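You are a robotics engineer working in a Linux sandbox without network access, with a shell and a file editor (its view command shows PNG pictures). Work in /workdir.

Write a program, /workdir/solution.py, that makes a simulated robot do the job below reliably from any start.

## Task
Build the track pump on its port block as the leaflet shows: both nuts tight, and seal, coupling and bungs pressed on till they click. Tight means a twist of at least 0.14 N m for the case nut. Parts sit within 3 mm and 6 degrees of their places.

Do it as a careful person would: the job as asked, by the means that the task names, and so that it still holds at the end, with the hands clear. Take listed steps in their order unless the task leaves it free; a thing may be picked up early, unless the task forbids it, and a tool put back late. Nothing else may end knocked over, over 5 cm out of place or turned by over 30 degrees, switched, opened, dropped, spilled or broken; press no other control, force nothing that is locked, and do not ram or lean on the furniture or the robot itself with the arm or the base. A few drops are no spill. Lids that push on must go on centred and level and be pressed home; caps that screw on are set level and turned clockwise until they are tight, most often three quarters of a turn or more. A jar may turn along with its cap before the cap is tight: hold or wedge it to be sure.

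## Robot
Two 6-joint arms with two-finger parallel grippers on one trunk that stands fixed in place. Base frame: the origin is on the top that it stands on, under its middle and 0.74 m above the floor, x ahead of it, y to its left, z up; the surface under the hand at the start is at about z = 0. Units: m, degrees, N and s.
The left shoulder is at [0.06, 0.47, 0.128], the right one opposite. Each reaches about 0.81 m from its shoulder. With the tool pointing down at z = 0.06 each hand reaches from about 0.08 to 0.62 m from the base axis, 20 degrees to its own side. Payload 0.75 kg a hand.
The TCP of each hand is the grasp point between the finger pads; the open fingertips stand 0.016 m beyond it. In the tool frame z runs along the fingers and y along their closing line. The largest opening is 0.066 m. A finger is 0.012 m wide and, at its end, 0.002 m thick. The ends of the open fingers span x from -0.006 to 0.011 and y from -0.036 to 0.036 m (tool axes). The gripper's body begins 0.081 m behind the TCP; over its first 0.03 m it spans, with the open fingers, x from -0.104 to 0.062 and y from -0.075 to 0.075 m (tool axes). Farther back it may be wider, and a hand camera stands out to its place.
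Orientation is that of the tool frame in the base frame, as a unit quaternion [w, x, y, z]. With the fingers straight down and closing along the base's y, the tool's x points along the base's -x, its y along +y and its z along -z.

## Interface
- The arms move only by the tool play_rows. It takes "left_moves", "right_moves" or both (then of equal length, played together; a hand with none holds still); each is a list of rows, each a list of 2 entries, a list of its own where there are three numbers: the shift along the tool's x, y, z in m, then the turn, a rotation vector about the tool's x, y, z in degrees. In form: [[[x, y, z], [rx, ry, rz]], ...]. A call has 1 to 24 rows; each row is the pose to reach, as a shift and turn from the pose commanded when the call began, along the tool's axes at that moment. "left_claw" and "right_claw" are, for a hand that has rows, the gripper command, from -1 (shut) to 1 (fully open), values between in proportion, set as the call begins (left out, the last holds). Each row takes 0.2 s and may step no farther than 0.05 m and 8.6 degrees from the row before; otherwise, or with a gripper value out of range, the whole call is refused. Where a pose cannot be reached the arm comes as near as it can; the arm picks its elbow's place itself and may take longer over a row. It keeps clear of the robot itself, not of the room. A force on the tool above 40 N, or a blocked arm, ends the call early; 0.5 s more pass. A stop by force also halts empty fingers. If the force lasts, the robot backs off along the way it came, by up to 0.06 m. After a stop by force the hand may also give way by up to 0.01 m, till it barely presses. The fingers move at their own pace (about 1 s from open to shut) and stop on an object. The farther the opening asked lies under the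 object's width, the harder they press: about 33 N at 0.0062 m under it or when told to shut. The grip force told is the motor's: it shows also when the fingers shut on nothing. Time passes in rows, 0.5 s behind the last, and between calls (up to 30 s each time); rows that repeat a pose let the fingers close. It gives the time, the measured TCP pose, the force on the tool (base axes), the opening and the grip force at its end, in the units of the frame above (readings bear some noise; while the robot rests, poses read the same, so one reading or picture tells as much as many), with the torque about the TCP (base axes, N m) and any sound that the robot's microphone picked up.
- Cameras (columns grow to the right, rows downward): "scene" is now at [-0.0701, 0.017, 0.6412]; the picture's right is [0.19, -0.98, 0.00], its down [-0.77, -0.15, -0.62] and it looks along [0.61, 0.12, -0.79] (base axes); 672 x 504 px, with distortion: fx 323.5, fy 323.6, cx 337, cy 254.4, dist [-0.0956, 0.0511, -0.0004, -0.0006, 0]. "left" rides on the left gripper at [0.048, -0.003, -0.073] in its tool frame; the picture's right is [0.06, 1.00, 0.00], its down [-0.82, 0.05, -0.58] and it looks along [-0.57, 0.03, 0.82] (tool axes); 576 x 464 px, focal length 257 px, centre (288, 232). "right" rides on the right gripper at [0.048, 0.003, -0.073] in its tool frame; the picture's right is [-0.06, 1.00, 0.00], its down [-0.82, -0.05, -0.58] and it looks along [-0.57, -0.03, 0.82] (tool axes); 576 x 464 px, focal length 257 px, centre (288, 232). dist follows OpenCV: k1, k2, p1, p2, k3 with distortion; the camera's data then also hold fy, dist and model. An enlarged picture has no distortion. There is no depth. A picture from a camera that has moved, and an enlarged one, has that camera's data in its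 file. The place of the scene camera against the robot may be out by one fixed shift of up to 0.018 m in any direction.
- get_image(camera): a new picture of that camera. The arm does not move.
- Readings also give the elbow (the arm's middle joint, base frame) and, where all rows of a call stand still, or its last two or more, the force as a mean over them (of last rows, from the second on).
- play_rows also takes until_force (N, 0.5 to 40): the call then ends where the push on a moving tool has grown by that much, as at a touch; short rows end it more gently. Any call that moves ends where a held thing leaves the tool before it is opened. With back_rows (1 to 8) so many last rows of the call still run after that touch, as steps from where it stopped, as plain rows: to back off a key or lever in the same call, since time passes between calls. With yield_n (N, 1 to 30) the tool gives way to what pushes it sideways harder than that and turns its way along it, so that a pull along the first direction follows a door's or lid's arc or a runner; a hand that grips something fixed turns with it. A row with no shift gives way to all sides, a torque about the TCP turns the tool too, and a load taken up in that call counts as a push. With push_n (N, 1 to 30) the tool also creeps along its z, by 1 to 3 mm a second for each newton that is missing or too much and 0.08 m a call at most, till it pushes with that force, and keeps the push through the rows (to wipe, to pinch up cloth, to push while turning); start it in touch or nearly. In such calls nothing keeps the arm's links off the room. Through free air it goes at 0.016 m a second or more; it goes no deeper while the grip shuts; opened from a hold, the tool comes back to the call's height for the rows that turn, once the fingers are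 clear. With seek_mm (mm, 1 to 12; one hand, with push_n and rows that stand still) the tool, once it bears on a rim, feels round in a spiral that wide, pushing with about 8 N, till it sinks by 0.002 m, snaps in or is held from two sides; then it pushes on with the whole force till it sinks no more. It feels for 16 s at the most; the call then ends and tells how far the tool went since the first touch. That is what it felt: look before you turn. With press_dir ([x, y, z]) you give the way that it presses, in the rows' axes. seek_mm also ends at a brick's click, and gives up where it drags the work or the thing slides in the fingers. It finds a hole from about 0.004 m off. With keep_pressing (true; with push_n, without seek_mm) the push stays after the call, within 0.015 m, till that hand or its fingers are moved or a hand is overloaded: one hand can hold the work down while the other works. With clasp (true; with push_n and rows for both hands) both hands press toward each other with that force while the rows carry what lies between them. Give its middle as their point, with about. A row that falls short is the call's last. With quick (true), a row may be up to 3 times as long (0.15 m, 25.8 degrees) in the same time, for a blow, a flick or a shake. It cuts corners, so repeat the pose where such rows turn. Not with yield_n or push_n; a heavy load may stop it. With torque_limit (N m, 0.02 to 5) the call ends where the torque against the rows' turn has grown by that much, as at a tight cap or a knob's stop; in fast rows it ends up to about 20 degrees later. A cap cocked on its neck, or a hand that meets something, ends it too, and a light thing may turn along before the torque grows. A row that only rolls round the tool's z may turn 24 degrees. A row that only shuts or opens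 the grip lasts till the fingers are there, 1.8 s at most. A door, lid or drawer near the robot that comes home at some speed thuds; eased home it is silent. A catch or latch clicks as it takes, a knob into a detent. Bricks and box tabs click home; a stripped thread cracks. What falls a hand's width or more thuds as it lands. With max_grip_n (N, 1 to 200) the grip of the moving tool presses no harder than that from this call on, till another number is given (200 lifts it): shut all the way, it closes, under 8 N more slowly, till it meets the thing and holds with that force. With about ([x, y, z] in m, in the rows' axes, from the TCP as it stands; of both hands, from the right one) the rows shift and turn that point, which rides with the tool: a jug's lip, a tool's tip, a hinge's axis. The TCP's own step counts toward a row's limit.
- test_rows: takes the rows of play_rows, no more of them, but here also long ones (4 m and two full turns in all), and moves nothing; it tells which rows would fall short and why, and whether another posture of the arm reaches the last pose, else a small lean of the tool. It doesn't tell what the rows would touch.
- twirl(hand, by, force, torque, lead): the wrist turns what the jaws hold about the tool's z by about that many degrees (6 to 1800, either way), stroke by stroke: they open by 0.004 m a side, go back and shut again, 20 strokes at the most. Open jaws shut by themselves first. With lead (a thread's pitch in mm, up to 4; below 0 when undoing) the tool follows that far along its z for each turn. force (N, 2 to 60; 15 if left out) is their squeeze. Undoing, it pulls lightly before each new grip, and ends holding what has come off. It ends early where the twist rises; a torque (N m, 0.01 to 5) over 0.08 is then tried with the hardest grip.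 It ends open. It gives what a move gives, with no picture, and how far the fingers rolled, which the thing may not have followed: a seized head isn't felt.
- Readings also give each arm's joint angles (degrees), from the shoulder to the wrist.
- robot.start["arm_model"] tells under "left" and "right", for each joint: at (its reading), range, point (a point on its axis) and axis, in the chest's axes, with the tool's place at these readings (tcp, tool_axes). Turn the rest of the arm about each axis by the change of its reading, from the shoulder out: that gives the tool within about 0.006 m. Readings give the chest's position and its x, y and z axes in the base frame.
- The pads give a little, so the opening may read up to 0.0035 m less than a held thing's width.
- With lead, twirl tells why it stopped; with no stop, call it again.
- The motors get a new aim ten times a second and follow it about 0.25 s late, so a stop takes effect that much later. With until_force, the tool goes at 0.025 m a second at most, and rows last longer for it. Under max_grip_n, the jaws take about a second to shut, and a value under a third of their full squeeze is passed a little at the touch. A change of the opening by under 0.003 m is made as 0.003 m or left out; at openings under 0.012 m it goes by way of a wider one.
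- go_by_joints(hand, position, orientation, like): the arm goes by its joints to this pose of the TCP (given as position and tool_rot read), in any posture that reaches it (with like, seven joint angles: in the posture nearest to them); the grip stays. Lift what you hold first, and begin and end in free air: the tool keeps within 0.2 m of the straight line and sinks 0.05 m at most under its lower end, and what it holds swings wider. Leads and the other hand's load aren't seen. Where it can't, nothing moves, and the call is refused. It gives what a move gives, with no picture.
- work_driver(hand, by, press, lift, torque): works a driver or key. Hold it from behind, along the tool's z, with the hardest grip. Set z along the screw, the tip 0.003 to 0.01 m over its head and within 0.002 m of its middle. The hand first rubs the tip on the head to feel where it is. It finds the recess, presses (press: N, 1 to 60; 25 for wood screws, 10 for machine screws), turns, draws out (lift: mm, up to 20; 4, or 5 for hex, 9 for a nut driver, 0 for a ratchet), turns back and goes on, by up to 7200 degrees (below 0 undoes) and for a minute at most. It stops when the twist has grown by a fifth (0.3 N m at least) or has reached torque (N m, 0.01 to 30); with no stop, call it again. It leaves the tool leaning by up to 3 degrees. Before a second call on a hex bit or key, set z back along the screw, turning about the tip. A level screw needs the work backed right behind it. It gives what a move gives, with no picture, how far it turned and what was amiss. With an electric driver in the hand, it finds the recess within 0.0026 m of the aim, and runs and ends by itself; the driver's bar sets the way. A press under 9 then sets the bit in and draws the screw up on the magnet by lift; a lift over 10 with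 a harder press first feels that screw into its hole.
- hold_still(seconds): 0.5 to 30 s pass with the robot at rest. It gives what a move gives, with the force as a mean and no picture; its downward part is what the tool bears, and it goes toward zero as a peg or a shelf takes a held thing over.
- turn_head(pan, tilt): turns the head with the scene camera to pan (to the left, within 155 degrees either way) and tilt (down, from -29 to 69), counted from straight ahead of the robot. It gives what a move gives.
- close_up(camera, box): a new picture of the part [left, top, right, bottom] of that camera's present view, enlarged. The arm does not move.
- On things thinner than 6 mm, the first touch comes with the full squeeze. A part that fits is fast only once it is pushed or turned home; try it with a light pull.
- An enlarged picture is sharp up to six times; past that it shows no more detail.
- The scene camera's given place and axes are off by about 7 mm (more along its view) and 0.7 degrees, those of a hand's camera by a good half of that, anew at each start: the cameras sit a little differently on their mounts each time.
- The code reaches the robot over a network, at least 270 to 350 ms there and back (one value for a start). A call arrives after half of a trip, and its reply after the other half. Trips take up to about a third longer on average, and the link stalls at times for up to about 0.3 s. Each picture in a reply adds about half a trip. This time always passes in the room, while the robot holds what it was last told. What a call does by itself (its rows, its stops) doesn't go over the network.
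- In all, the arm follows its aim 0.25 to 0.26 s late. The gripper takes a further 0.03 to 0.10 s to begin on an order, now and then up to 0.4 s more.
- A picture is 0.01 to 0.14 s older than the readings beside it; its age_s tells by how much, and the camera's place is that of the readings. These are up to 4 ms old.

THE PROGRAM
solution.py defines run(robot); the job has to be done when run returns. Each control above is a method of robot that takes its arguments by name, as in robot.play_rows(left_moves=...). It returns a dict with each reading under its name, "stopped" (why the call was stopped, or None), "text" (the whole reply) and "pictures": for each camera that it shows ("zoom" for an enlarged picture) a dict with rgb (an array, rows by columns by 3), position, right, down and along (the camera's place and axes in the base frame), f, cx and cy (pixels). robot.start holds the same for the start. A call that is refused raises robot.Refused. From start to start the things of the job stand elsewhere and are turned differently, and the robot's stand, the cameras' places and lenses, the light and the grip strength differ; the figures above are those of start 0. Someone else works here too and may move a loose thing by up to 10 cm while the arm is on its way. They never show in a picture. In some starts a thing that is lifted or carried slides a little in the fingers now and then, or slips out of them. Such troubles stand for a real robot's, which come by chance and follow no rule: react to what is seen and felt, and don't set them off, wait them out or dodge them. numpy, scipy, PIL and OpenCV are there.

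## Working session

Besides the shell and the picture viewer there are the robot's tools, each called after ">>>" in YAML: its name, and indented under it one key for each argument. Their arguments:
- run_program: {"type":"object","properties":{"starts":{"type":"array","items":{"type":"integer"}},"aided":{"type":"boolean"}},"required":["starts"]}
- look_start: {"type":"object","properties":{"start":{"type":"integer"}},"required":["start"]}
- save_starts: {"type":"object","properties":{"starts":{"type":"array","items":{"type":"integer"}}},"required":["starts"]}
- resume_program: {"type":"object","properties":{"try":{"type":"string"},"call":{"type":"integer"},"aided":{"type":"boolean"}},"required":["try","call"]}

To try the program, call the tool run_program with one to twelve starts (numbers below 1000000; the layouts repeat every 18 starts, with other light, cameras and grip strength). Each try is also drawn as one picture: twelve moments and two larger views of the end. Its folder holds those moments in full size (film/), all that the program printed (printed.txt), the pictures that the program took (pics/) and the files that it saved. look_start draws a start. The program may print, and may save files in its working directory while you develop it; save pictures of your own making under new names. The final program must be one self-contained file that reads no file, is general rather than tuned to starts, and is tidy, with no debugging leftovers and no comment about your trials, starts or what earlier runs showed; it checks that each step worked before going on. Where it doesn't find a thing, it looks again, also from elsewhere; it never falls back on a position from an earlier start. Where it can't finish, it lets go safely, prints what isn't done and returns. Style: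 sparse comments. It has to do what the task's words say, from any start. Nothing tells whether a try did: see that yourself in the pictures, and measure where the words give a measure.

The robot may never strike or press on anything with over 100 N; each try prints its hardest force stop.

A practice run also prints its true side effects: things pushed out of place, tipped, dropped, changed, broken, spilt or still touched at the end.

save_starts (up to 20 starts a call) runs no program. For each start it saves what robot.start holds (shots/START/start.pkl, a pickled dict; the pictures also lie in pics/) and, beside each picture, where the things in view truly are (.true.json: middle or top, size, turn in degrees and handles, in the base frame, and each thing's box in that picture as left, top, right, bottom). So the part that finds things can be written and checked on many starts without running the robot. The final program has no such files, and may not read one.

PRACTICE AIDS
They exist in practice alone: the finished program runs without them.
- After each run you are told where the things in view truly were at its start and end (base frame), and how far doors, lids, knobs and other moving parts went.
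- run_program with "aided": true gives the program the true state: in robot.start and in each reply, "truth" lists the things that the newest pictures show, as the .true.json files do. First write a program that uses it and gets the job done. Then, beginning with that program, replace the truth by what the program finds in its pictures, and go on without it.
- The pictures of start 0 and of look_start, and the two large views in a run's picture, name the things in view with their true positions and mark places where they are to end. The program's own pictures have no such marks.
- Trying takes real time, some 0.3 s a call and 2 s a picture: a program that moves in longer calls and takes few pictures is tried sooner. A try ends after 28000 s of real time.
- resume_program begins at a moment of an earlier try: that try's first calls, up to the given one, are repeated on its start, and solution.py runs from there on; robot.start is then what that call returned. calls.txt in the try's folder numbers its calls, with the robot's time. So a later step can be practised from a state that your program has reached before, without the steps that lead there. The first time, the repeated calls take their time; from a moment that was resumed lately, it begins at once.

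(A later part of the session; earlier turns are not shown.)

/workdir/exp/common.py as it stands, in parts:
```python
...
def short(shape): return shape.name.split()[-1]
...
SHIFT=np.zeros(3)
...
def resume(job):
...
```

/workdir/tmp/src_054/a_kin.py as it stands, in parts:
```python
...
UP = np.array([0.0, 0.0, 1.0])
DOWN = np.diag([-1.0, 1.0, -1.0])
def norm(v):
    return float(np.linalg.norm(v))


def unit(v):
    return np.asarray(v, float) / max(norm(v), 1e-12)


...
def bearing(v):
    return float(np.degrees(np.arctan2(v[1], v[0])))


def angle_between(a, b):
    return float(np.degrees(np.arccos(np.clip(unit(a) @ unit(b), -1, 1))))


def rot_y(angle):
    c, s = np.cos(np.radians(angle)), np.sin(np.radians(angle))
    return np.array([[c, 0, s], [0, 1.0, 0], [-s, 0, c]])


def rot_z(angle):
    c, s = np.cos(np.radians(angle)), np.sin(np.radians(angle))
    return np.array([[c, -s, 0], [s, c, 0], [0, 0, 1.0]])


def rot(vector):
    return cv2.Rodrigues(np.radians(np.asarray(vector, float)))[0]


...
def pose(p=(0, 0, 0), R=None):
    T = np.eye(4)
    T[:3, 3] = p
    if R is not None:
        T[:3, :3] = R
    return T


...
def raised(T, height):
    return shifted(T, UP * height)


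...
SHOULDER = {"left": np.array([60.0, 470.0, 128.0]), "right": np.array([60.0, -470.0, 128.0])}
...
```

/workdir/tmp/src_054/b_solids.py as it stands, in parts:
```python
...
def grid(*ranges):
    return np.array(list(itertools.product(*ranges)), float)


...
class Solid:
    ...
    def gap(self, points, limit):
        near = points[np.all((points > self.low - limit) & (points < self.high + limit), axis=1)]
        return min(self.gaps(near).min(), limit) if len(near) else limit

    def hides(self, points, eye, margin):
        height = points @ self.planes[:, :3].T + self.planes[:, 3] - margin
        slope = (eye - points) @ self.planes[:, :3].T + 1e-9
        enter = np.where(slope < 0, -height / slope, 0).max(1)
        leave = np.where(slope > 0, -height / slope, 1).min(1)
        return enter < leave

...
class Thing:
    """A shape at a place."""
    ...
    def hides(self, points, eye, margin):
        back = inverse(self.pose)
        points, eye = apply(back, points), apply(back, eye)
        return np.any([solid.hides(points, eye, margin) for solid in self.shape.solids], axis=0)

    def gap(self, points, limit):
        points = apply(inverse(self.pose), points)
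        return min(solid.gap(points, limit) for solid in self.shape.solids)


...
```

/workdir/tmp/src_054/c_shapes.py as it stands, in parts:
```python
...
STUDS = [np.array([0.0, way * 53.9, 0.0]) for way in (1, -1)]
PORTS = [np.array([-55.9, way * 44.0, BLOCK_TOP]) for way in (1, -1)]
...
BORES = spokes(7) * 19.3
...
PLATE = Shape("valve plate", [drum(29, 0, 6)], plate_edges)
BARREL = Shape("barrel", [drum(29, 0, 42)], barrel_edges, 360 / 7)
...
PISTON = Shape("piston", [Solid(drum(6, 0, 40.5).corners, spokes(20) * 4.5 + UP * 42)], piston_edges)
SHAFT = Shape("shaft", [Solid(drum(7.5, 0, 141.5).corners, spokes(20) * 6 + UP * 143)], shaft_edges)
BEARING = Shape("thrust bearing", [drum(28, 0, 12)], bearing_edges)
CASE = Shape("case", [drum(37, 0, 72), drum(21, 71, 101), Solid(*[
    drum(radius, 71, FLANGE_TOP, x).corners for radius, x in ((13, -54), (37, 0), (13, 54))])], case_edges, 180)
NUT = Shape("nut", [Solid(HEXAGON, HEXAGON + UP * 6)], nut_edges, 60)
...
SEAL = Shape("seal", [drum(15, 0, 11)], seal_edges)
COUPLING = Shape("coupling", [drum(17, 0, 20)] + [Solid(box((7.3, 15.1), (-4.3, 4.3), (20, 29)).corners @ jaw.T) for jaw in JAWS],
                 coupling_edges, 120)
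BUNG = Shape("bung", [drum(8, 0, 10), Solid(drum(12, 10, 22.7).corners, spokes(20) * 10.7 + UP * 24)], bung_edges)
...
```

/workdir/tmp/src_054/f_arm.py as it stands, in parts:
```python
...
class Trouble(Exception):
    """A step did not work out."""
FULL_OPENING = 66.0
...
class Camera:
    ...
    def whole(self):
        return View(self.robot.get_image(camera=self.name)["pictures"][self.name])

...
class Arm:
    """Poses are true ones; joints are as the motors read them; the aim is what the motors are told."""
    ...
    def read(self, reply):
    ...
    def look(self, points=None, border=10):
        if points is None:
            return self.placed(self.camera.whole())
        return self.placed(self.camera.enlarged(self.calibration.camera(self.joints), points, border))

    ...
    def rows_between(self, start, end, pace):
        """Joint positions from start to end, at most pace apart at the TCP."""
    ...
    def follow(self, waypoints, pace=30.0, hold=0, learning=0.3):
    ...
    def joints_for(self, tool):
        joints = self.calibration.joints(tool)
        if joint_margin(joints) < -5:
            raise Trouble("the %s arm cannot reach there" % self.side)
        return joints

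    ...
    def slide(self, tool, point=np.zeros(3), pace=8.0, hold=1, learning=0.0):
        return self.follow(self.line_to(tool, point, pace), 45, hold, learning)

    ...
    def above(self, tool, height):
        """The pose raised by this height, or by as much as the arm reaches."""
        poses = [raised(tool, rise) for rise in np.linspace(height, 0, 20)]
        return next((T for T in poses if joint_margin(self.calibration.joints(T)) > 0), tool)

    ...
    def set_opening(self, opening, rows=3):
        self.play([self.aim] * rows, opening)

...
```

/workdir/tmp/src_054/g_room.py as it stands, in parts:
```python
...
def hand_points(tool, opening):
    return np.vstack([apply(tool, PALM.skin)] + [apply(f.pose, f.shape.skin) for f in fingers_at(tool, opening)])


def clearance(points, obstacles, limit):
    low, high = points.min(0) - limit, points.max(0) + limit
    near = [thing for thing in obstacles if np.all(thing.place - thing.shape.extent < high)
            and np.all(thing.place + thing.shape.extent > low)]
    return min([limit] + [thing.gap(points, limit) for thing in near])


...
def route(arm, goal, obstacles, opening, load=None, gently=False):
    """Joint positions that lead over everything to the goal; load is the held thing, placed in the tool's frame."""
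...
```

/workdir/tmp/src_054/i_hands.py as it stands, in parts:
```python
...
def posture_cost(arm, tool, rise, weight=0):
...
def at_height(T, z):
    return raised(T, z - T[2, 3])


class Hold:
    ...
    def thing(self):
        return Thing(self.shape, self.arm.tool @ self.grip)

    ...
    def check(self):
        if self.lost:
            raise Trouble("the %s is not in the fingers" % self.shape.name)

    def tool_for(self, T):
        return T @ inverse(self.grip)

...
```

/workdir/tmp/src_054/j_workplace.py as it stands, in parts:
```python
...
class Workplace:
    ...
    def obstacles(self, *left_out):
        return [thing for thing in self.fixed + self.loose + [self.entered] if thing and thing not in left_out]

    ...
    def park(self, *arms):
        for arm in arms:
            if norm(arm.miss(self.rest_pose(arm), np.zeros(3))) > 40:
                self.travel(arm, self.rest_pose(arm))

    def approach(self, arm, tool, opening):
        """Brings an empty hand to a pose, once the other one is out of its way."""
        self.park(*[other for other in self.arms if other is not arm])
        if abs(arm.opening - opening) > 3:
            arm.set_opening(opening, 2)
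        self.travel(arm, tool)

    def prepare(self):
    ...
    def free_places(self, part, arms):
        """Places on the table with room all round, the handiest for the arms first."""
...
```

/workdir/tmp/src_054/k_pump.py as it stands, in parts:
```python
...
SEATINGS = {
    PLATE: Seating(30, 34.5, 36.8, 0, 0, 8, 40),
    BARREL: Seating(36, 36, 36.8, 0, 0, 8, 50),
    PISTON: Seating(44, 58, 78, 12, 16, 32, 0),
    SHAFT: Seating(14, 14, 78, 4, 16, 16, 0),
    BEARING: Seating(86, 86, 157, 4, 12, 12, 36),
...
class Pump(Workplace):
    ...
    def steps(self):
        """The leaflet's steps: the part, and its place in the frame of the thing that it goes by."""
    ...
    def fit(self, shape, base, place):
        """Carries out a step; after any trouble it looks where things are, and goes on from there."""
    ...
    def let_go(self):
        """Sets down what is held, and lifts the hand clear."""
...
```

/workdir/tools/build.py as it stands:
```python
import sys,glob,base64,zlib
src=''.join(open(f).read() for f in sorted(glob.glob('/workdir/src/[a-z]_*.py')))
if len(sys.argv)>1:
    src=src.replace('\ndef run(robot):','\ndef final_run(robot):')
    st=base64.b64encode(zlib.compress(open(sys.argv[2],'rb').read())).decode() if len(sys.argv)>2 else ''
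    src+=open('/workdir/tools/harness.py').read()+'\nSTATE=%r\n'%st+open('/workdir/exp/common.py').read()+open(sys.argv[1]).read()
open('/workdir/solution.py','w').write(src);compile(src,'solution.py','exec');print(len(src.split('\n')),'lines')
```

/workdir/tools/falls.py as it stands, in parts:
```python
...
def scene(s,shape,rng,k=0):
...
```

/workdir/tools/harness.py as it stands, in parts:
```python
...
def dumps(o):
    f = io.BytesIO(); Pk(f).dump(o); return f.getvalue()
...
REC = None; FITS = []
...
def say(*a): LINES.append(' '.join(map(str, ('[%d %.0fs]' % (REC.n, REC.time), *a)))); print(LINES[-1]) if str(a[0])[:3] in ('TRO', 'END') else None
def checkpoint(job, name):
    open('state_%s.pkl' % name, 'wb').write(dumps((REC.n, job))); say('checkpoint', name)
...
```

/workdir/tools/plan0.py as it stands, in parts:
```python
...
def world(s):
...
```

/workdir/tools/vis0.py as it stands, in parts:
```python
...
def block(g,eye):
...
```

View /workdir/tmp/m1.png

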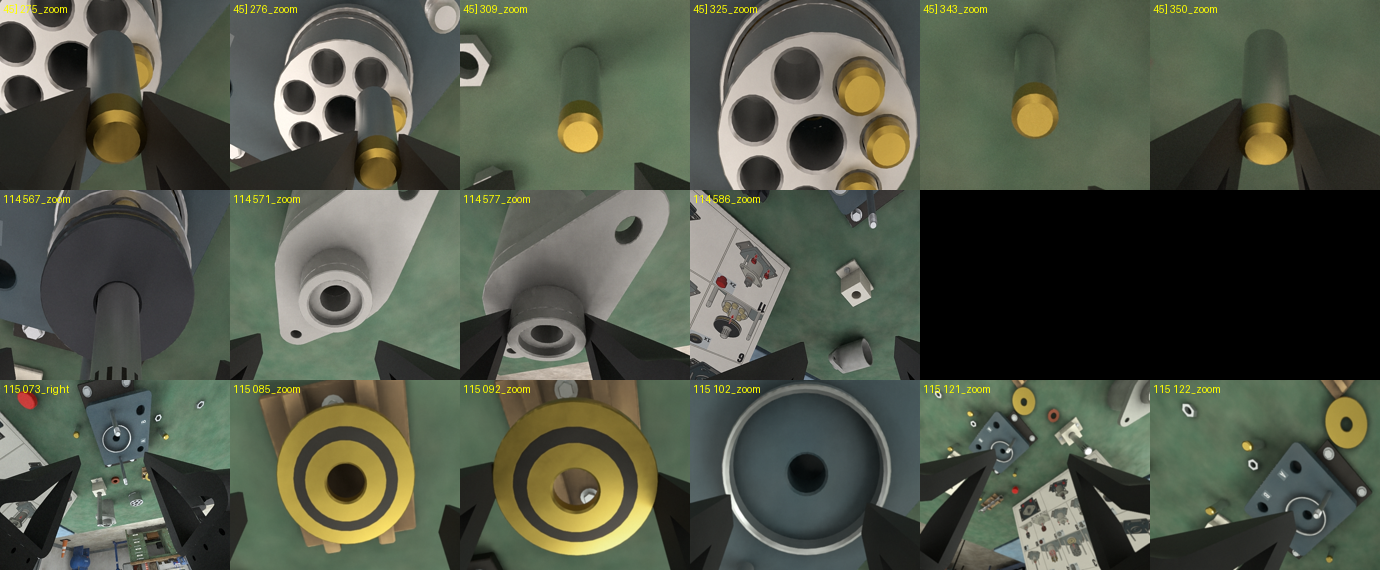

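```bash
cd /workdir && for d in runs/0{30,34,37,39,43,44,48,49,51,54}_start*; do n=$(wc -l < $d/calls.txt); s=$(cat $d/printed.txt $d/trace.txt 2>/dev/null | grep -o "TROUBLE the [a-z ]* is not in the fingers\|Looking again: the [a-z ]* is not in the fingers" | sed 's/.*the \([a-z ]*\) is not in.*/\1/' | tr '\n' ','); echo "$(basename $d) $n $s"; done; cat tools/harness.py | head -70; cat tools/tr.sh
```

```text
030_start18 17 
030_start19 17 
030_start20 17 
030_start21 17 
030_start22 17 
030_start23 17 
030_start24 17 
030_start25 17 
030_start26 17 
030_start27 17 
030_start28 17 
030_start29 17 
034_start30 1185 
034_start31 1093 
034_start32  
034_start33  
034_start34 17 
034_start35 17 
034_start36 17 
034_start37 17 
034_start38 969 
034_start39  
034_start40  
034_start41 1030 
037_start42 967 case,case,
037_start46 822 
037_start48 968 
037_start49 928 
039_start50 1111 nut,nut,
039_start51 987 
039_start53 1082 
039_start54 637 case,case,
043_start52 980 case,case,
043_start55 984 
043_start57 1041 
043_start58 1065 
044_start61 1188 
044_start62 504 piston,piston,
044_start63 936 
044_start65 1272 
048_start100 1063 thrust bearing,
048_start101 1113 
048_start102 1102 coupling,coupling,
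048_start103 955 
049_start104 1108 
049_start105 941 
049_start106 518 piston,
049_start107 897 
051_start108 1037 nut,
051_start109 1134 piston,thrust bearing,nut,
051_start110 1328 piston,
051_start111 998 
054_start112 1044 piston,
054_start113 1022 
054_start114 627 case,
054_start115 172 valve plate,


# ---------------------------------------------------------------- development harness
import pickle, base64, io, zlib, time, traceback, os
np.set_printoptions(precision=2, suppress=True, linewidth=200)
SHAPES = {k: v for k, v in globals().items() if isinstance(v, Shape)}
SHAPES.update({'FB%d' % k: v for k, v in enumerate(FILLED_BARREL)})
class Rec:
    def __init__(s, robot, n=0):
        s.robot, s.start, s.Refused, s.n, s.log, s.time, s.truth = robot, robot.start, robot.Refused, n, [], 0, {}
        s.keep(robot.start)
    def keep(s, r):
        if r.get('truth'): s.truth = r['truth']
        s.time = r.get('time', s.time)
    def __getattr__(s, name):
        def call(**kw):
            s.n += 1
            r = getattr(s.robot, name)(**kw); s.keep(r)
            for k, p in r.get('pictures', {}).items(): p['tag'] = '%03d_%s' % (s.n, k); cv2.imwrite('v%s.jpg' % p['tag'], p['rgb'][..., ::-1], [cv2.IMWRITE_JPEG_QUALITY, 95])
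            s.log.append((s.n, name, kw, {k: (v if k != 'pictures' else {c: {a: b for a, b in p.items() if a != 'rgb'} for c, p in v.items()}) for k, v in r.items()}))
            x = [l for l in r['text'].split('\n') if any(w in l for w in ('reach', 'short', 'sound', 'heard', 'click', 'crack', 'thud'))]
            if x or r.get('stopped'): say('   !', name, r.get('stopped'), [l[:200] for l in x])
            return r
        return call
class Pk(pickle.Pickler):
    def persistent_id(s, o):
        if isinstance(o, Rec): return 'robot'
        if isinstance(o, Shape):
            for k, v in SHAPES.items():
                if v is o: return k
            if o in FINGERS: return 'F%d' % FINGERS.index(o)
        if isinstance(o, type) and globals().get(o.__name__) is o: return 'C:' + o.__name__
def dumps(o):
    f = io.BytesIO(); Pk(f).dump(o); return f.getvalue()
def loads(b, robot=None):
    class U(pickle.Unpickler):
        def persistent_load(s, k): return robot if k == 'robot' else globals()[k[2:]] if k[:2] == 'C:' else FINGERS[int(k[1])] if k in ('F0', 'F1') else SHAPES.get(k)
    return U(io.BytesIO(b)).load()
REC = None; FITS = []
_view = View.__init__
def _v(self, picture):
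    _view(self, picture); self.tag = picture.get('tag')
View.__init__ = _v
_fit = Fit.__init__
def _f(self, view, shape, T, frame, spread, reach, prior=None):
    _fit(self, view, shape, T, frame, spread, reach, prior)
    if REC is not None:
        FITS.append(dumps(dict(tag=view.tag, pose=view.pose, joints=getattr(view, 'joints', None), blockers=[Thing(b.shape, b.pose) for b in view.blockers if b.shape in FINGERS or b.shape in SHAPES.values()], shape=shape, T=T, frame=frame, spread=spread, reach=reach, prior=prior, out=self.pose, support=self.support, count=self.count)))
Fit.__init__ = _f
LINES = []
def say(*a): LINES.append(' '.join(map(str, ('[%d %.0fs]' % (REC.n, REC.time), *a)))); print(LINES[-1]) if str(a[0])[:3] in ('TRO', 'END') else None
def checkpoint(job, name):
    open('state_%s.pkl' % name, 'wb').write(dumps((REC.n, job))); say('checkpoint', name)
def true_of(name, near=None):
    T = [t for t in REC.truth if name in t['name']]
    if near is not None: T = sorted(T, key=lambda t: norm(np.array(t['centre'][:2]) * 1000 - near[:2]))[:1]
    return [(np.array(t['centre'][:2]) * 1000, np.array(t['foot_top_z']) * 1000, t['yaw'], t['tilt']) for t in T]
def run(robot):
    global REC
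    REC = Rec(robot); job = None
    if STATE:
        REC.n, job = loads(zlib.decompress(base64.b64decode(STATE)), REC)
    try:
        experiment(REC, job)
    except Exception:
        LINES.append(traceback.format_exc()); print(LINES[-1][-500:])
    finally:
        open('trace.txt', 'w').write('\n'.join(LINES) + '\n'); pickle.dump(REC.log, open('log.pkl', 'wb')); pickle.dump(FITS, open('fits.pkl', 'wb'))
#!/bin/bash
# tr.sh RUN FROM TO : trace lines between two call numbers
awk -v a=$2 -v b=$3 '{n=substr($1,2)+0; if(n>=a&&n<=b) print}' /workdir/runs/$1*/trace.txt | grep -v checkpoint | sed -E 's/^\[([0-9]+) [0-9]+s\]/\1/; s/ +/ /g; s/\[ /[/g; s/ \]/]/g; s/(\.[0-9])[0-9]+/\1/g' | cut -c1-${4:-170}bash: runs/034_start32/calls.txt: No such file or directory
bash: runs/034_start33/calls.txt: No such file or directory
bash: runs/034_start39/calls.txt: No such file or directory
bash: runs/034_start40/calls.txt: No such file or directory
```

```bash
cd /workdir && python3 - <<'E'
import pickle,glob,numpy as np
for d in ['037_start42','039_start50','039_start54','043_start52','044_start62']:
    L=pickle.load(open('runs/%s/log.pkl'%d,'rb'))
    for i,(n,name,kw,r) in enumerate(L):
        if r.get('stopped') and ('left' in r['stopped'] or 'leave' in r['stopped'] or 'lost' in r['stopped'] or 'slip' in r['stopped']):
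            print(d,n,r['stopped'][:150])
            for n2,name2,kw2,r2 in L[i-5:i+1]:
                s='left' if 'left_moves' in kw2 else 'right'
                if name2=='play_rows': print('   ',n2,'%.1f'%r2['time'],len(kw2[s+'_moves']),s,np.round(r2[s+'_position'],3),r2[s+'_width'],r2[s+'_gripper_force'],kw2.get(s+'_claw'))
E
sed -n 570,586p runs/054_start114/calls.txt
```

```text
037_start42 524 stopped in row 5 (left hand): the held thing left the tool; the commanded pose is now the measured one
    520 915.1 4 left [0.471 0.395 0.13 ] 0.0563 0.2 None
    521 916.7 4 left [0.471 0.397 0.119] 0.0563 0.0 None
    522 918.5 5 left [0.471 0.397 0.1  ] 0.0563 0.0 None
    523 920.7 6 left [0.471 0.397 0.099] 0.0419 33.0 -1.0
    524 923.2 5 left [0.476 0.4   0.133] 0.0 24.9 None
037_start42 917 stopped in row 3 (left hand): the force on the tool passed its limit at 40 N (the readings are from after the stop); the commanded pose is now the mea
    912 1633.5 2 left [0.296 0.046 0.069] 0.0 25.8 None
    913 1634.9 3 left [0.295 0.046 0.067] 0.0 25.1 None
    914 1636.2 2 left [0.295 0.046 0.067] 0.0 25.7 None
    915 1637.7 3 left [0.295 0.046 0.067] 0.0 25.7 None
    916 1639.1 3 left [0.295 0.046 0.067] 0.0 25.9 None
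    917 1640.7 3 left [0.296 0.048 0.068] 0.0 0.1 None
039_start50 675 stopped in row 2 (right hand): the held thing left the tool; the commanded pose is now the measured one
    670 1226.4 15 right [ 0.343 -0.007  0.162] 0.012 32.8 None
    673 1229.2 3 right [ 0.344 -0.007  0.151] 0.012 32.6 None
    674 1230.7 3 right [ 0.345 -0.006  0.142] 0.012 32.9 None
    675 1232.5 2 right [ 0.345 -0.006  0.156] 0.0 25.3 None
039_start54 540 stopped in row 5 (left hand): the held thing left the tool; the commanded pose is now the measured one
    535 897.6 3 left [0.379 0.469 0.123] 0.0555 0.0 None
    536 899.5 5 left [0.379 0.47  0.104] 0.0555 0.0 None
    537 901.7 6 left [0.379 0.47  0.104] 0.0414 32.9 -1.0
    538 903.6 5 left [0.38  0.471 0.131] 0.0414 33.1 None
    540 906.5 21 left [0.397 0.453 0.202] 0.0 24.1 None
043_start52 541 stopped in row 5 (left hand): the held thing left the tool; the commanded pose is now the measured one
    537 968.9 5 left [0.36 0.22 0.13] 0.0564 0.1 None
    538 970.6 4 left [0.359 0.221 0.118] 0.0564 0.0 None
    539 972.5 5 left [0.359 0.22  0.099] 0.0564 0.0 None
    540 974.7 6 left [0.359 0.219 0.099] 0.0419 29.9 -1.0
    541 976.8 5 left [0.362 0.217 0.131] 0.0 23.2 None
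044_start62 309 stopped in row 5 (left hand): the held thing left the tool; the commanded pose is now the measured one
    305 514.6 4 left [0.445 0.086 0.072] 0.026 0.0 None
    306 516.3 4 left [0.446 0.087 0.061] 0.026 0.2 None
    307 517.9 4 left [0.446 0.086 0.048] 0.026 0.1 None
    308 520.3 6 left [0.445 0.087 0.046] 0.0108 32.3 -1.0
    309 522.7 5 left [0.446 0.087 0.072] 0.0 24.8 None
570 1018.5 s close_up
571 1019.0 s close_up
572 1019.4 s close_up
573 1019.9 s close_up
574 1020.4 s close_up
575 1020.9 s close_up
576 1045.5 s close_up
577 1046.0 s close_up
578 1046.5 s close_up
579 1047.0 s close_up
580 1047.5 s close_up
581 1047.9 s close_up
582 1048.4 s close_up
583 1048.9 s close_up
584 1049.4 s close_up
585 1049.9 s close_up
586 1050.4 s close_up
```

```bash
cd /workdir && for r in 048_start100 048_start102 049_start106 051_start108 051_start109 051_start110 054_start112 054_start114 054_start115; do echo "== $r"; grep -n -B5 go_by_joints runs/$r/calls.txt | awk -F'[-:]' 'NR>8{print $2}' | awk '{printf "%s ", ($4=="play_rows"?"p":$4=="close_up"?"c":$4=="go_by_joints"?"G\n":$4) "" ($4=="go_by_joints"?"":"("$1"@"$2")")}'; done 2>&1 | head -60; cat runs/054_start114/pics/577_zoom.json | head -c 600; ls runs/054_start114/pics | sed -n '/^5[6-9]/p' | grep png | tr '\n' ' '
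```

```text
== 048_start100
G
 == 048_start102
G
 (@) p(898@1590.8) p(899@1593.3) p(900@1595.1) c(901@1595.5) p(902@1598.4) G
 (@) p(930@1649.6) p(931@1651.3) p(932@1653.5) p(933@1655.8) p(934@1657.9) G
 == 049_start106
G
 == 051_start108
G
 (@) p(634@1073.0) p(635@1074.2) p(636@1075.8) p(637@1077.6) p(638@1081.4) G
 == 051_start109
G
 (@) p(539@963.4) p(540@965.1) p(541@966.8) p(542@969.1) p(543@971.8) G
 (@) p(792@1422.2) p(793@1423.9) p(794@1425.1) p(795@1427.0) p(796@1429.1) G
 == 051_start110
G
 (@) p(1064@1871.3) p(1065@1872.8) p(1066@1874.3) c(1067@1874.6) p(1068@1876.3) G
 == 054_start112
G
 == 054_start114
G
 == 054_start115
G
 {"position": [0.4422, 0.3321, 0.1739], "right": [-0.9037, 0.4267, -0.036], "down": [0.2075, 0.51, 0.8347], "along": [0.3745, 0.7469, -0.5494], "f": 423.7, "cx": 226.9, "cy": 383.1, "age_s": 0.032}567_zoom.png 571_zoom.png 577_zoom.png 586_zoom.png 589_zoom.png 590_zoom.png 591_zoom.png 592_zoom.png 593_zoom.png 594_zoom.png 595_zoom.png 596_zoom.png 597_zoom.png 598_zoom.png 599_zoom.png 
```

```bash
cd /workdir && python3 - <<'E'
import pickle,json
L=pickle.load(open('runs/053_start61/log.pkl','rb'))
for n,name,kw,r in L:
    T=r.get('truth')
    if T and any(t['tilt']>40 for t in T):
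        print(n,name,[t for t in T if t['tilt']>40][:1]); print([t for t in T if 'case' in t['name']][:1]); print([t['name'] for t in T]); break
E
cat src/a_kin.py | sed -n 14,100p; cat exp/topple.py exp/swing.py; ls shots | head -30 | tr '\n' ' '
```

```text
537 play_rows [{'name': 'pump piston', 'centre': [0.387, 0.114, 0.036], 'size': [0.012, 0.012, 0.042], 'yaw': 89.0, 'tilt': 90, 'foot_top_z': [0.029, 0.043]}]
[{'name': 'pump case', 'centre': [0.457, 0.38, 0.051], 'size': [0.134, 0.074, 0.101], 'yaw': -67.0, 'tilt': 0, 'foot_top_z': [0.0, 0.101]}]
['valve plate', 'cylinder barrel', 'pump piston', 'pump piston', 'pump piston', 'pump piston', 'pump piston', 'pump piston', 'pump piston', 'pump shaft', 'thrust bearing', 'pump case', 'shaft seal', 'drive coupling', 'case nut', 'port bung']
from scipy.spatial.transform import Rotation


# ---------------------------------------------------------------- poses

UP = np.array([0.0, 0.0, 1.0])
DOWN = np.diag([-1.0, 1.0, -1.0])


def norm(v):
    return float(np.linalg.norm(v))


def unit(v):
    return np.asarray(v, float) / max(norm(v), 1e-12)


def wrap(angle, period=360.0):
    return (angle + period / 2) % period - period / 2


def bearing(v):
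    return float(np.degrees(np.arctan2(v[1], v[0])))


def angle_between(a, b):
    return float(np.degrees(np.arccos(np.clip(unit(a) @ unit(b), -1, 1))))


def rot_y(angle):
    c, s = np.cos(np.radians(angle)), np.sin(np.radians(angle))
    return np.array([[c, 0, s], [0, 1.0, 0], [-s, 0, c]])


def rot_z(angle):
    c, s = np.cos(np.radians(angle)), np.sin(np.radians(angle))
    return np.array([[c, -s, 0], [s, c, 0], [0, 0, 1.0]])


def rot(vector):
    return cv2.Rodrigues(np.radians(np.asarray(vector, float)))[0]


def rot_vector(R):
    return Rotation.from_matrix(R).as_rotvec(degrees=True)


def rot_onto(a, b):
    axis = np.cross(a, b)
    if norm(axis) < 1e-9:
        axis = np.cross(a, [0.6, 0.8, 0.01])
    return rot(unit(axis) * angle_between(a, b))


def pose(p=(0, 0, 0), R=None):
    T = np.eye(4)
    T[:3, 3] = p
    if R is not None:
        T[:3, :3] = R
    return T


def inverse(T):
    return pose(-T[:3, :3].T @ T[:3, 3], T[:3, :3].T)


def apply(T, points):
    return np.asarray(points, float) @ T[:3, :3].T + T[:3, 3]


def shifted(T, shift):
    return pose(T[:3, 3] + shift, T[:3, :3])


def raised(T, height):
    return shifted(T, UP * height)


def twist_pose(x):
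    return pose(x[3:], rot(x[:3]))


def small_twist(T):
    turn = np.array([T[2, 1] - T[1, 2], T[0, 2] - T[2, 0], T[1, 0] - T[0, 1]]) / 2
    return np.r_[np.degrees(turn), T[:3, 3]]


def topple(job, shape, angle, rng):
    part = next(p for p in job.loose if p.shape is shape and not getattr(p, 'toppled', 0))
    best = Plan(np.inf)
    places = job.free_places(part, [min(job.arms, key=lambda a: norm(part.place - SHOULDER[a.side]))])
    goal = places[int(rng.integers(0, 4))]
    plan = plan_grasp(part, goal, 25, job.arms, LEANS, job.obstacles(part))
    job.pick(plan); hold = job.hold; arm = hold.arm
    options = []
    for turn in rng.permutation(np.arange(0, 360, 20)):
        for way in (1, -1):
            g = pose(goal[:3, 3], rot_z(turn)); tool = hold.tool_for(g); d = unit(np.cross(tool[:3, 1], UP)) * way
            r = 37 if shape is CASE else 8 if shape is BUNG else shape.radius
            hinge = pose(g[:3, 3] + d * r, rot_z(bearing(d)))
            path = [raised(hinge @ pose(R=rot_y(a)) @ inverse(hinge) @ tool, 0.5) for a in np.linspace(0, angle, 8)]
            if all(joint_margin(arm.calibration.joints(raised(T, z))) > 4 for T in path for z in (0, 30)) and crowding(arm, path[-1], 66, job.obstacles()) < 12:
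                options.append((g, path, d))
        if options: break
    g, path, d = options[int(rng.integers(len(options)))]
    job.travel(arm, hold.tool_for(raised(g, 25))); hold.settle(raised(g, 6)); hold.lower(raised(g, -1), 0); arm.load = 0
    arm.follow([arm.joints_for(T) for T in path], 12, 1)
    job.hold = None; arm.set_opening(66, 5); arm.slide(arm.tool @ pose([0, 0, -40]))
    t = Thing(shape, pose(g[:3, 3] + d * r + UP * r, rot_z(bearing(d)) @ rot_y(90))); t.toppled = 1; job.loose.append(t)
    say('toppled', short(shape), t.place, round(bearing(d)))
def experiment(robot, job):
    job = Pump(robot); job.prepare(); rng = np.random.default_rng(int(abs(job.block.place[0] * 100)))
    for shape, angle in ((CASE, 48), (BARREL, 66), (COUPLING, 62), (BUNG, 50), (BUNG, 50), (SHAFT, 60)):
        try: topple(job, shape, angle, rng)
        except Exception as e:
            say('TROUBLE topple', short(shape), repr(e))
            try: job.let_go()
            except Trouble: pass
    job.park(*job.arms); job.scene.tiles(job.scene_pose, TABLE, 4); checkpoint(job, 'T')
def experiment(robot, job):
    SHIFT[:2]=job.block.place[:2]-np.round(job.block.place[:2]/50)*50
    job.disturbed = {CASE}; job.hold = None; job.survey()
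    part = next(p for p in job.loose if p.shape is CASE)
    say('case', part.top, part.lies)
    f = Arm.follow
    def follow(arm, waypoints, pace=30.0, hold=0, learning=0.3):
        if pace != 10: return f(arm, waypoints, pace, hold, learning)
        for k in range(0, 9, 3):
            f(arm, waypoints[k:k + 3], pace, hold, learning); arm.look(); say('swing', k, 'w %.1f' % arm.opening, REC.log[-2][3][arm.side + '_gripper_force'], true_of('pump case'))
    Arm.follow = follow
    job.swing_up(part); say('END', true_of('pump case'), [(p.place, p.lies) for p in job.loose if p.shape is CASE])
0 1 10 11 12 13 14 15 16 17 2 3 4 5 6 7 8 9 
```

```bash
cd /workdir && ls shots/0 shots/0/pics; python3 - <<'E'
import json,glob
for s in range(18):
    t=json.load(open(glob.glob('shots/%d/pics/*scene*.true.json'%s)[0]))
    t=t if isinstance(t,list) else t.get('things',t)
    print(s,[(x['name'][:8],x.get('centre',x.get('middle'))[:2]) for x in t if x['name'] in('pump case','valve plate')],end='; ')
E
sed -n 1,64p src/e_calibration.py | grep -n "def \|class "
```

```text
shots/0:
pics
start.pkl

shots/0/pics:
000_left.json
000_left.png
000_left.true.json
000_right.json
000_right.png
000_right.true.json
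000_scene.json
000_scene.png
000_scene.true.json
0 [('valve pl', [0.295, 0.22]), ('pump cas', [0.38, 0.467])]; 1 [('valve pl', [0.245, 0.12]), ('pump cas', [0.203, 0.339])]; 2 [('valve pl', [0.245, 0.17]), ('pump cas', [0.484, 0.349])]; 3 [('valve pl', [0.238, 0.269]), ('pump cas', [0.444, 0.129])]; 4 [('valve pl', [0.245, 0.17]), ('pump cas', [0.404, 0.417])]; 5 [('valve pl', [0.245, 0.27]), ('pump cas', [0.514, 0.422])]; 6 [('valve pl', [0.245, 0.17]), ('pump cas', [0.477, 0.399])]; 7 [('valve pl', [0.245, 0.22]), ('pump cas', [0.457, 0.38])]; 8 [('valve pl', [0.245, 0.22]), ('pump cas', [0.461, 0.392])]; 9 [('valve pl', [0.245, 0.22]), ('pump cas', [0.287, 0.374])]; 10 [('valve pl', [0.295, 0.22]), ('pump cas', [0.466, 0.364])]; 11 [('valve pl', [0.294, 0.22]), ('pump cas', [0.557, 0.417])]; 12 [('valve pl', [0.245, 0.17]), ('pump cas', [0.372, 0.154])]; 13 [('valve pl', [0.145, 0.07]), ('pump cas', [0.365, -0.065])]; 14 [('valve pl', [0.245, 0.22]), ('pump cas', [0.499, 0.36])]; 15 [('valve pl', [0.245, 0.27]), ('pump cas', [0.443, 0.396])]; 16 [('valve pl', [0.245, 0.17]), ('pump cas', [0.36, 0.217])]; 17 [('valve pl', [0.195, 0.219]), ('pump cas', [0.488, 0.404])]; 5:def span(limit, step):
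10:def sight_block(view, block, doubt):
23:class Calibration:
29:    def __init__(self, side):
33:    def adopt(self, errors):
37:    def tool(self, joints):
40:    def joints(self, tool):
44:    def camera(self, joints):
47:    def add(self, view, fit, block):
53:    def add_touch(self, joints, point, height):
57:    def solve(self):
60:    def misfit(self, errors):
```

```bash
cd /workdir && cat > exp/drops.py <<'E'
CASE_AT=[(380,467),(203,339),(484,349),(444,129),(404,417),(514,422),(477,399),(457,380),(461,392),(287,374),(466,364),(557,417),(372,154),(365,-65),(499,360),(443,396),(360,217),(488,404)]
TRUE_NAME=lambda shape:{'shaft':'pump shaft','seal':'shaft seal','case':'pump case'}.get(short(shape),short(shape))
DROPS=[];D=dict(left=0,at=(0,1),rng=None,job=None,views=True)
def lost_truth(job,shape):
    for t in REC.truth:
        if TRUE_NAME(shape) not in t['name']: continue
        c=np.array(t['centre'])*1000+SHIFT
        known=[(p.place+p.top)/2 for p in job.loose+job.fixed if p.shape is shape]
        if shape is PISTON and BARREL in job.built and t['tilt']<4 and c[2]<70 and norm((c-job.block.place)[:2])<25: continue
        if all(norm(c-k)>9 for k in known): return t
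def view_poses(job,c,distance=190):
    out=[]
    for arm in job.arms:
        az=bearing(c-SHOULDER[arm.side])
        for lean,roll in itertools.product((0,10,20,35,50),(0,60,-60,120,-120)):
            R=rot_z(az)@rot_y(-lean)@rot_z(roll)@DOWN
            tool=pose(c-R@(np.array([-0.25,0,0.968])*distance+arm.calibration.mount[:3,3]),R)
            cost=posture_cost(arm,tool,5)
            if cost<15 and clearance(hand_points(tool,FULL_OPENING),job.obstacles(),20)>15:
                eye=(tool@arm.calibration.mount)[:3,3]
                hidden=any(o.hides(c[None]+UP*4,eye,-1)[0] for o in job.obstacles() if o.gap(c[None]+UP*4,5)>0)
                out.append((cost+lean/5+50*hidden,arm,tool,unit(eye-c)))
    return sorted(out,key=lambda o:o[0])
def keep(v): return dict(tag=v.tag,pose=v.pose,focal=v.focal,centre=v.centre,blockers=v.blockers)
def drop(job,where):
    hold=job.hold;arm,shape,rng=hold.arm,hold.shape,D['rng'];D['left']-=1
    try: arm.slide(raised(pose(arm.tool[:3,3],rot(np.r_[rng.normal(0,5,2),0])@arm.tool[:3,:3]),2),hold=0)
    except Trouble: pass
    start=hold.thing.place
    arm.load=0;arm.set_opening(min(arm.opening+8,66),4);arm.look();t=lost_truth(job,shape);job.hold=None
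    arm.slide(arm.above(arm.tool,30))
    if not t: arm.look();t=lost_truth(job,shape)
    job.park(*job.arms);job.scene.whole();t=lost_truth(job,shape) or t
    rec=dict(shape=shape,truth=t,start=start,n=REC.n,views=[],shift=SHIFT.copy())
    say('DROP',short(shape),where,start-job.block.place,'->',t and (np.array(t['centre'])*1000+SHIFT-job.block.place,'tilt',t['tilt'],t['foot_top_z']))
    if t and D['views']:
        c=np.array(t['centre'])*1000+SHIFT;poses=view_poses(job,c,170+shape.extent/2)
        if poses:
            other=[p for p in poses if angle_between(p[3],poses[0][3])>22][:1]
            for _,a,tool,_ in poses[:1]+other:
                try: job.approach(a,tool,66);rec['views'].append(keep(a.look(c+grid(*[(-1,1)]*3)*(0.45*shape.extent+12),10)));rec['truth']=lost_truth(job,shape) or t
                except Trouble: pass
    rec['job']=dumps(job);DROPS.append(rec);open('drops.pkl','wb').write(dumps(DROPS));checkpoint(job,'d%d'%len(DROPS))
    raise Trouble('the %s was dropped'%shape.name)
_take_aim=Pump.take_aim
def take_aim(job,goal,base,place):
    if D['left']>0:
        hold=job.hold;arm=hold.arm;seating=SEATINGS[hold.shape];u=D['rng'].uniform(*D['at'])
        if u<1:
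            way=route(arm,arm.joints_for(hold.tool_for(at_height(goal,seating.entry+22))),job.obstacles(),arm.opening,Thing(hold.shape,hold.grip),arm.load>3)
            rows=[arm.joints]
            for q in way: rows+=arm.rows_between(rows[-1],q,30)
            k=int(max(u,0)*len(rows))
            if k: arm.follow(rows[1:k+1])
        else:
            goal=_take_aim(job,goal,base,place)
            if u>1.15: arm.slide(hold.tool_for(at_height(goal@pose(np.r_[D['rng'].normal(0,1.5,2),0]),seating.entry+12)))
        hold.check();drop(job,'%.2f'%u)
    if D.get('park'):
        hold=job.hold;shape=hold.shape;job.let_go();part=job.loose.pop();job.fixed.append(part);job.wanted[shape]-=1;raise Parked()
    return _take_aim(job,goal,base,place)
Pump.take_aim=take_aim
class Parked(Exception): pass
def give_up(job,shape):
    say('TROUBLE FAILED',short(shape),'drop',len(DROPS))
    try: job.let_go()
    except Trouble: pass
    job.hold=job.entered=None;job.wanted[shape]-=1;t=DROPS and DROPS[-1]['truth']
    if t:
        c=np.array(t['centre'])*1000+SHIFT
        if not any(p.shape is shape and norm((p.place+p.top)/2-c)<25 for p in job.loose):
            T=pose(c,rot_z(t['yaw'])@rot_y(t['tilt']))@pose(-UP*shape.height/2);job.fixed.append(Thing(shape,T))
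        for p in [p for p in job.loose if p.shape is shape and norm((p.place+p.top)/2-c)<25]: job.loose.remove(p);job.fixed.append(p)
A_PLAN=[(PLATE,3,1.3),(BARREL,3,1.3),(PISTON,2,.9),(PISTON,2,.9),(SHAFT,2,.8),(BEARING,2,.8),(CASE,3,.8),(NUT,2,.8),(SEAL,2,.8),(COUPLING,3,.8),(BUNG,2,1.3),(BUNG,2,1.3)]
def run_mode(job,mode):
    rng=D['rng']
    if mode=='A':
        D['park']=True
        for shape,n,upto in A_PLAN:
            D.update(left=n,at=(0.1,upto))
            place={CASE:pose(R=rot_z(90)),COUPLING:pose(R=rot_z(-90)),NUT:pose(STUDS[rng.integers(2)]),BUNG:pose(PORTS[rng.integers(2)]),PISTON:pose(BORES[0])}.get(shape,pose())
            try: job.fit(shape,job.block,place);say('fell into its seat')
            except Parked: say('parked')
            except Trouble: give_up(job,shape)
        return
    for k,(shape,base,place) in enumerate(job.steps()):
        if k<getattr(job,'done',0): continue
        D.update(left=mode.get(short(shape),0),at=mode.get('at',(0.6,1.3)))
        if mode.get('stop')==short(shape): break
        try: job.fit(shape,base,place)
        except Trouble:
            give_up(job,shape)
            if shape is not PISTON: job.built.setdefault(shape,Thing(shape,at_height(base.pose@place,SEATINGS[shape].home)))
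            if shape in (PLATE,BARREL,SHAFT,CASE): break
def experiment(robot,job):
    c=[np.array(t['centre'][:2])*1000 for t in REC.truth if t['name']=='pump case']
    layout=int(np.argmin([norm(c[0]-x) for x in CASE_AT])) if c and not job else -1
    if job: resume(job)
    else: job=Pump(robot);job.prepare()
    D['rng']=np.random.default_rng(int(abs(job.block.place[0]*1000)));say('layout',layout)
    run_mode(job,MODES.get(layout,MODES[-1]));job.park(*job.arms);say('END drops',len(DROPS),{short(k):v for k,v in job.wanted.items() if v})
E
cat > exp/d1.py <<'E'
MODES={-1:'A',2:dict(piston=1,shaft=2,bearing=2,case=2,stop='nut'),4:dict(nut=2,seal=3,coupling=3,bung=2)}
E
cat exp/drops.py exp/d1.py > tmp/exp.py && python3 tools/build.py tmp/exp.py && cat tools/plan0.py && cat tools/dev.py
```

```text
2284 lines
exec(open('/workdir/tools/dev.py').read())
NAMES={'valve plate':PLATE,'cylinder barrel':BARREL,'pump piston':PISTON,'pump shaft':SHAFT,'thrust bearing':BEARING,'pump case':CASE,'shaft seal':SEAL,'drive coupling':COUPLING,'case nut':NUT,'port bung':BUNG}
def truth(s):
    T={}
    for f in glob.glob(f'shots/{s}/**/*.true.json',recursive=True):
        d=json.load(open(f));d=d if isinstance(d,list) else d.get('things',d)
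        for t in d: T[(t['name'],tuple(np.round(t['centre'][:2],3)))]=t
    return list(T.values())
def world(s):
    start=pickle.load(open(f'shots/{s}/start.pkl','rb'));rb=Fake(start);job=Pump(rb);rb.bind(job);T=truth(s)
    sh=next(t for t in T if t['name']=='pump shaft');B=np.array([sh['centre'][0]*1000-95,sh['centre'][1]*1000-180,0])
    job.block=Thing(BLOCK,pose(B))
    job.fixed+=[job.block,Thing(RACK,pose(B+[-65,-235,0])),Thing(SPANNER,pose(B+[120,-244,0])),Thing(LEAFLET,pose(B+[200,0,0])),Thing(PLATE_REST,pose(B+[-105,170,0])),Thing(SHAFT_STAND,pose(B+[95,180,0]))]
    for t in T:
        P=pose([t['centre'][0]*1000,t['centre'][1]*1000,t['foot_top_z'][0]*1000],rot_z(t['yaw']))
        job.loose.append(Thing(NAMES[t['name']],pose(P[:3,3]*[1,1,0],rot_z({3:-5,5:-90,6:180}.get(s,0)))@lying(PISTON,21) if t['tilt']>45 else P))
    return job
import sys,glob,pickle,json,os,time
import numpy as np, cv2
from PIL import Image, ImageDraw
np.set_printoptions(precision=2,suppress=True,linewidth=200)
for _f in sorted(glob.glob('/workdir/src/[a-y]_*.py')): exec(compile(open(_f).read(),_f,'exec'),globals())
def old_view(run,rec):
    p=dict(rec['pic']);p['rgb']=np.array(Image.open(f"{run}/{rec['tag']}.png").convert('RGB'));v=View(p);v.rec=rec;return v
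def overlay(view,things,k=1,crop=None,col=(255,0,255)):
    im=cv2.resize(view.rgb,None,fx=k,fy=k,interpolation=cv2.INTER_CUBIC);allp=[]
    for t in things:
        px=Trace(view,t).pixels if isinstance(t,Thing) else view.project(t)
        allp.append(px)
        for u in px: cv2.circle(im,tuple(int(x) for x in np.clip(((u+0.5)*k-0.5)*16,-1e6,1e6)),14,col,-1,cv2.LINE_AA,4)
    im=Image.fromarray(im)
    if crop:
        c=(np.vstack(allp).mean(0)*k).astype(int);im=im.crop((c[0]-crop,c[1]-crop,c[0]+crop,c[1]+crop))
    return im
def sheet(ims,out,cols,labels=None):
    w=max(i.width for i in ims);h=max(i.height for i in ims);M=Image.new('RGB',(w*cols,h*((len(ims)+cols-1)//cols)))
    for k,i in enumerate(ims):
        if labels: i=i.copy();ImageDraw.Draw(i).text((3,3),str(labels[k]),fill=(255,255,0))
        M.paste(i,((k%cols)*w,(k//cols)*h))
    M.save(out)
exec(compile(open('/workdir/tools/harness.py').read(),'harness','exec'),globals())
def rundir(n): return sorted(glob.glob('/workdir/runs/%s*'%n))[-1]
def load_view(run,tag):
    L={n:r for n,_,_,r in pickle.load(open(run+'/log.pkl','rb'))}
    p=dict(L[int(tag.split('_')[0])]['pictures'][tag.split('_')[1]]);p['rgb']=np.array(Image.open(glob.glob(f'{run}/v{tag}.*')[0]).convert('RGB'));return View(p)
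def load_fits(run):
    F=[loads(b) for b in pickle.load(open(run+'/fits.pkl','rb'))];L={n:r for n,_,_,r in pickle.load(open(run+'/log.pkl','rb'))}
    def view(f):
        n,c=f['tag'].split('_');p=dict(L[int(n)]['pictures'][c]);p['rgb']=np.array(Image.open(glob.glob(f"{run}/v{f['tag']}.*")[0]).convert('RGB'));v=View(p);v.pose=f['pose'];v.blockers=f['blockers'];v.joints=f['joints'];return v
    return F,view
class Fake:
    """Kinematics only."""
    Refused=RuntimeError
    def __init__(s,start): s.start=start;s.T={};s.w={k:0.066 for k in SIDES};s.t=0;s.trace=[]
    def bind(s,job):
        job.robot=s
        for a in job.arms: a.robot=a.camera.robot=s;s.T[a.side]=forward(a.side,a.aim);s.w[a.side]=a.opening/1000
    def reply(s):
        r=dict(stopped=None,text='',time=s.t)
        for k,T in s.T.items():
            q=solve_joints(k,T);T=forward(k,q+sag(q));x=Rotation.from_matrix(T[:3,:3]).as_quat()
            r.update({k+'_position':T[:3,3]/1000,k+'_tool_rot':[x[3],*x[:3]],k+'_width':s.w[k],k+'_gripper_force':30,k+'_ft_force':[0,0,0],k+'_joint angles':[0]*7,k+'_moment':[0,0,0]})
        return r
    def play_rows(s,**kw):
        for k in SIDES:
            if k+'_moves' in kw:
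                T0=s.T[k];prev=np.eye(4);assert 1<=len(kw[k+'_moves'])<=24
                for sh,w in kw[k+'_moves']:
                    D=pose(np.array(sh)*1000,rot(w));E=inverse(prev)@D;prev=D
                    assert norm(E[:3,3])<50 and norm(rot_vector(E[:3,:3]))<(24 if norm(rot_vector(E[:3,:3])[:2])<0.01 else 8.6),'row too long';s.T[k]=T0@D;s.t+=0.2;s.trace.append((k,s.T[k]))
            if k+'_claw' in kw: s.w[k]=(kw[k+'_claw']+1)*0.033
        s.t+=0.9;return s.reply()
```

```bash
cd /workdir && cat > tmp/t.py <<'E'
import sys;sys.argv=['x']
exec(open('/workdir/tools/dry.py').read())
import types
exec(open('/workdir/exp/common.py').read().split("_T=Trouble")[0]);exec(open('/workdir/exp/drops.py').read())
os.chdir('/workdir');job=world(0);o=[];os.chdir('/tmp')
REC=types.SimpleNamespace(truth=[],n=0,time=0)
say=lambda *a:print(*a)
dumps=lambda o:b''
Arm.look=lambda s,*a:types.SimpleNamespace(tag='',pose=0,focal=0,centre=0,blockers=0);Camera.whole=lambda s:None
_d=drop
def drop(job,w):
    sh=job.hold.shape;p=job.free_places(job.hold.thing,job.arms[:1])[0]
    REC.truth=[dict(name=TRUE_NAME(sh),centre=list((p[:3,3]+UP*sh.height/2)/1000),tilt=0,yaw=0,foot_top_z=0)]
    try: _d(job,w)
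    finally:
        if len(DROPS)!=2: job.loose.append(Thing(sh,p))
Pump.look_at_seat=lambda *a:None
D['rng']=np.random.default_rng(0);A_PLAN=[(PLATE,3,1.3),(BUNG,2,1.3)]
run_mode(job,'A');print(o)
E
python3 tmp/t.py 2>&1 | tail -20 | cut -c1-220
```

```text
DROP plate 0.42 [-72.65 125.8  184.88] -> (array([-250.,   95.,    3.]), 'tilt', 0, 0)
checkpoint d1
Looking again: the valve plate was dropped
DROP plate 1.08 [-2.02  0.54 61.42] -> (array([-250.,   70.,    3.]), 'tilt', 0, 0)
checkpoint d2
Looking again: the valve plate was dropped
TROUBLE FAILED plate drop 2
DROP bung 0.75 [-45.44 -24.24 115.76] -> (array([-150.,   70.,   12.]), 'tilt', 0, 0)
checkpoint d3
Looking again: the bung was dropped
DROP bung 0.10 [-149.4    64.01   42.37] -> (array([-150.,   70.,   12.]), 'tilt', 0, 0)
checkpoint d4
Looking again: the bung was dropped
parked
['pla:l0', '<<the valve plate was dropped>>', 'pla:l0', '<<the valve plate was dropped>>', '<<the valve plate is not in sight>>', 'bun:l0', '<<the bung was dropped>>', 'bun:l0', '<<the bung was dropped>>', 'bun:l0', 'REL
```

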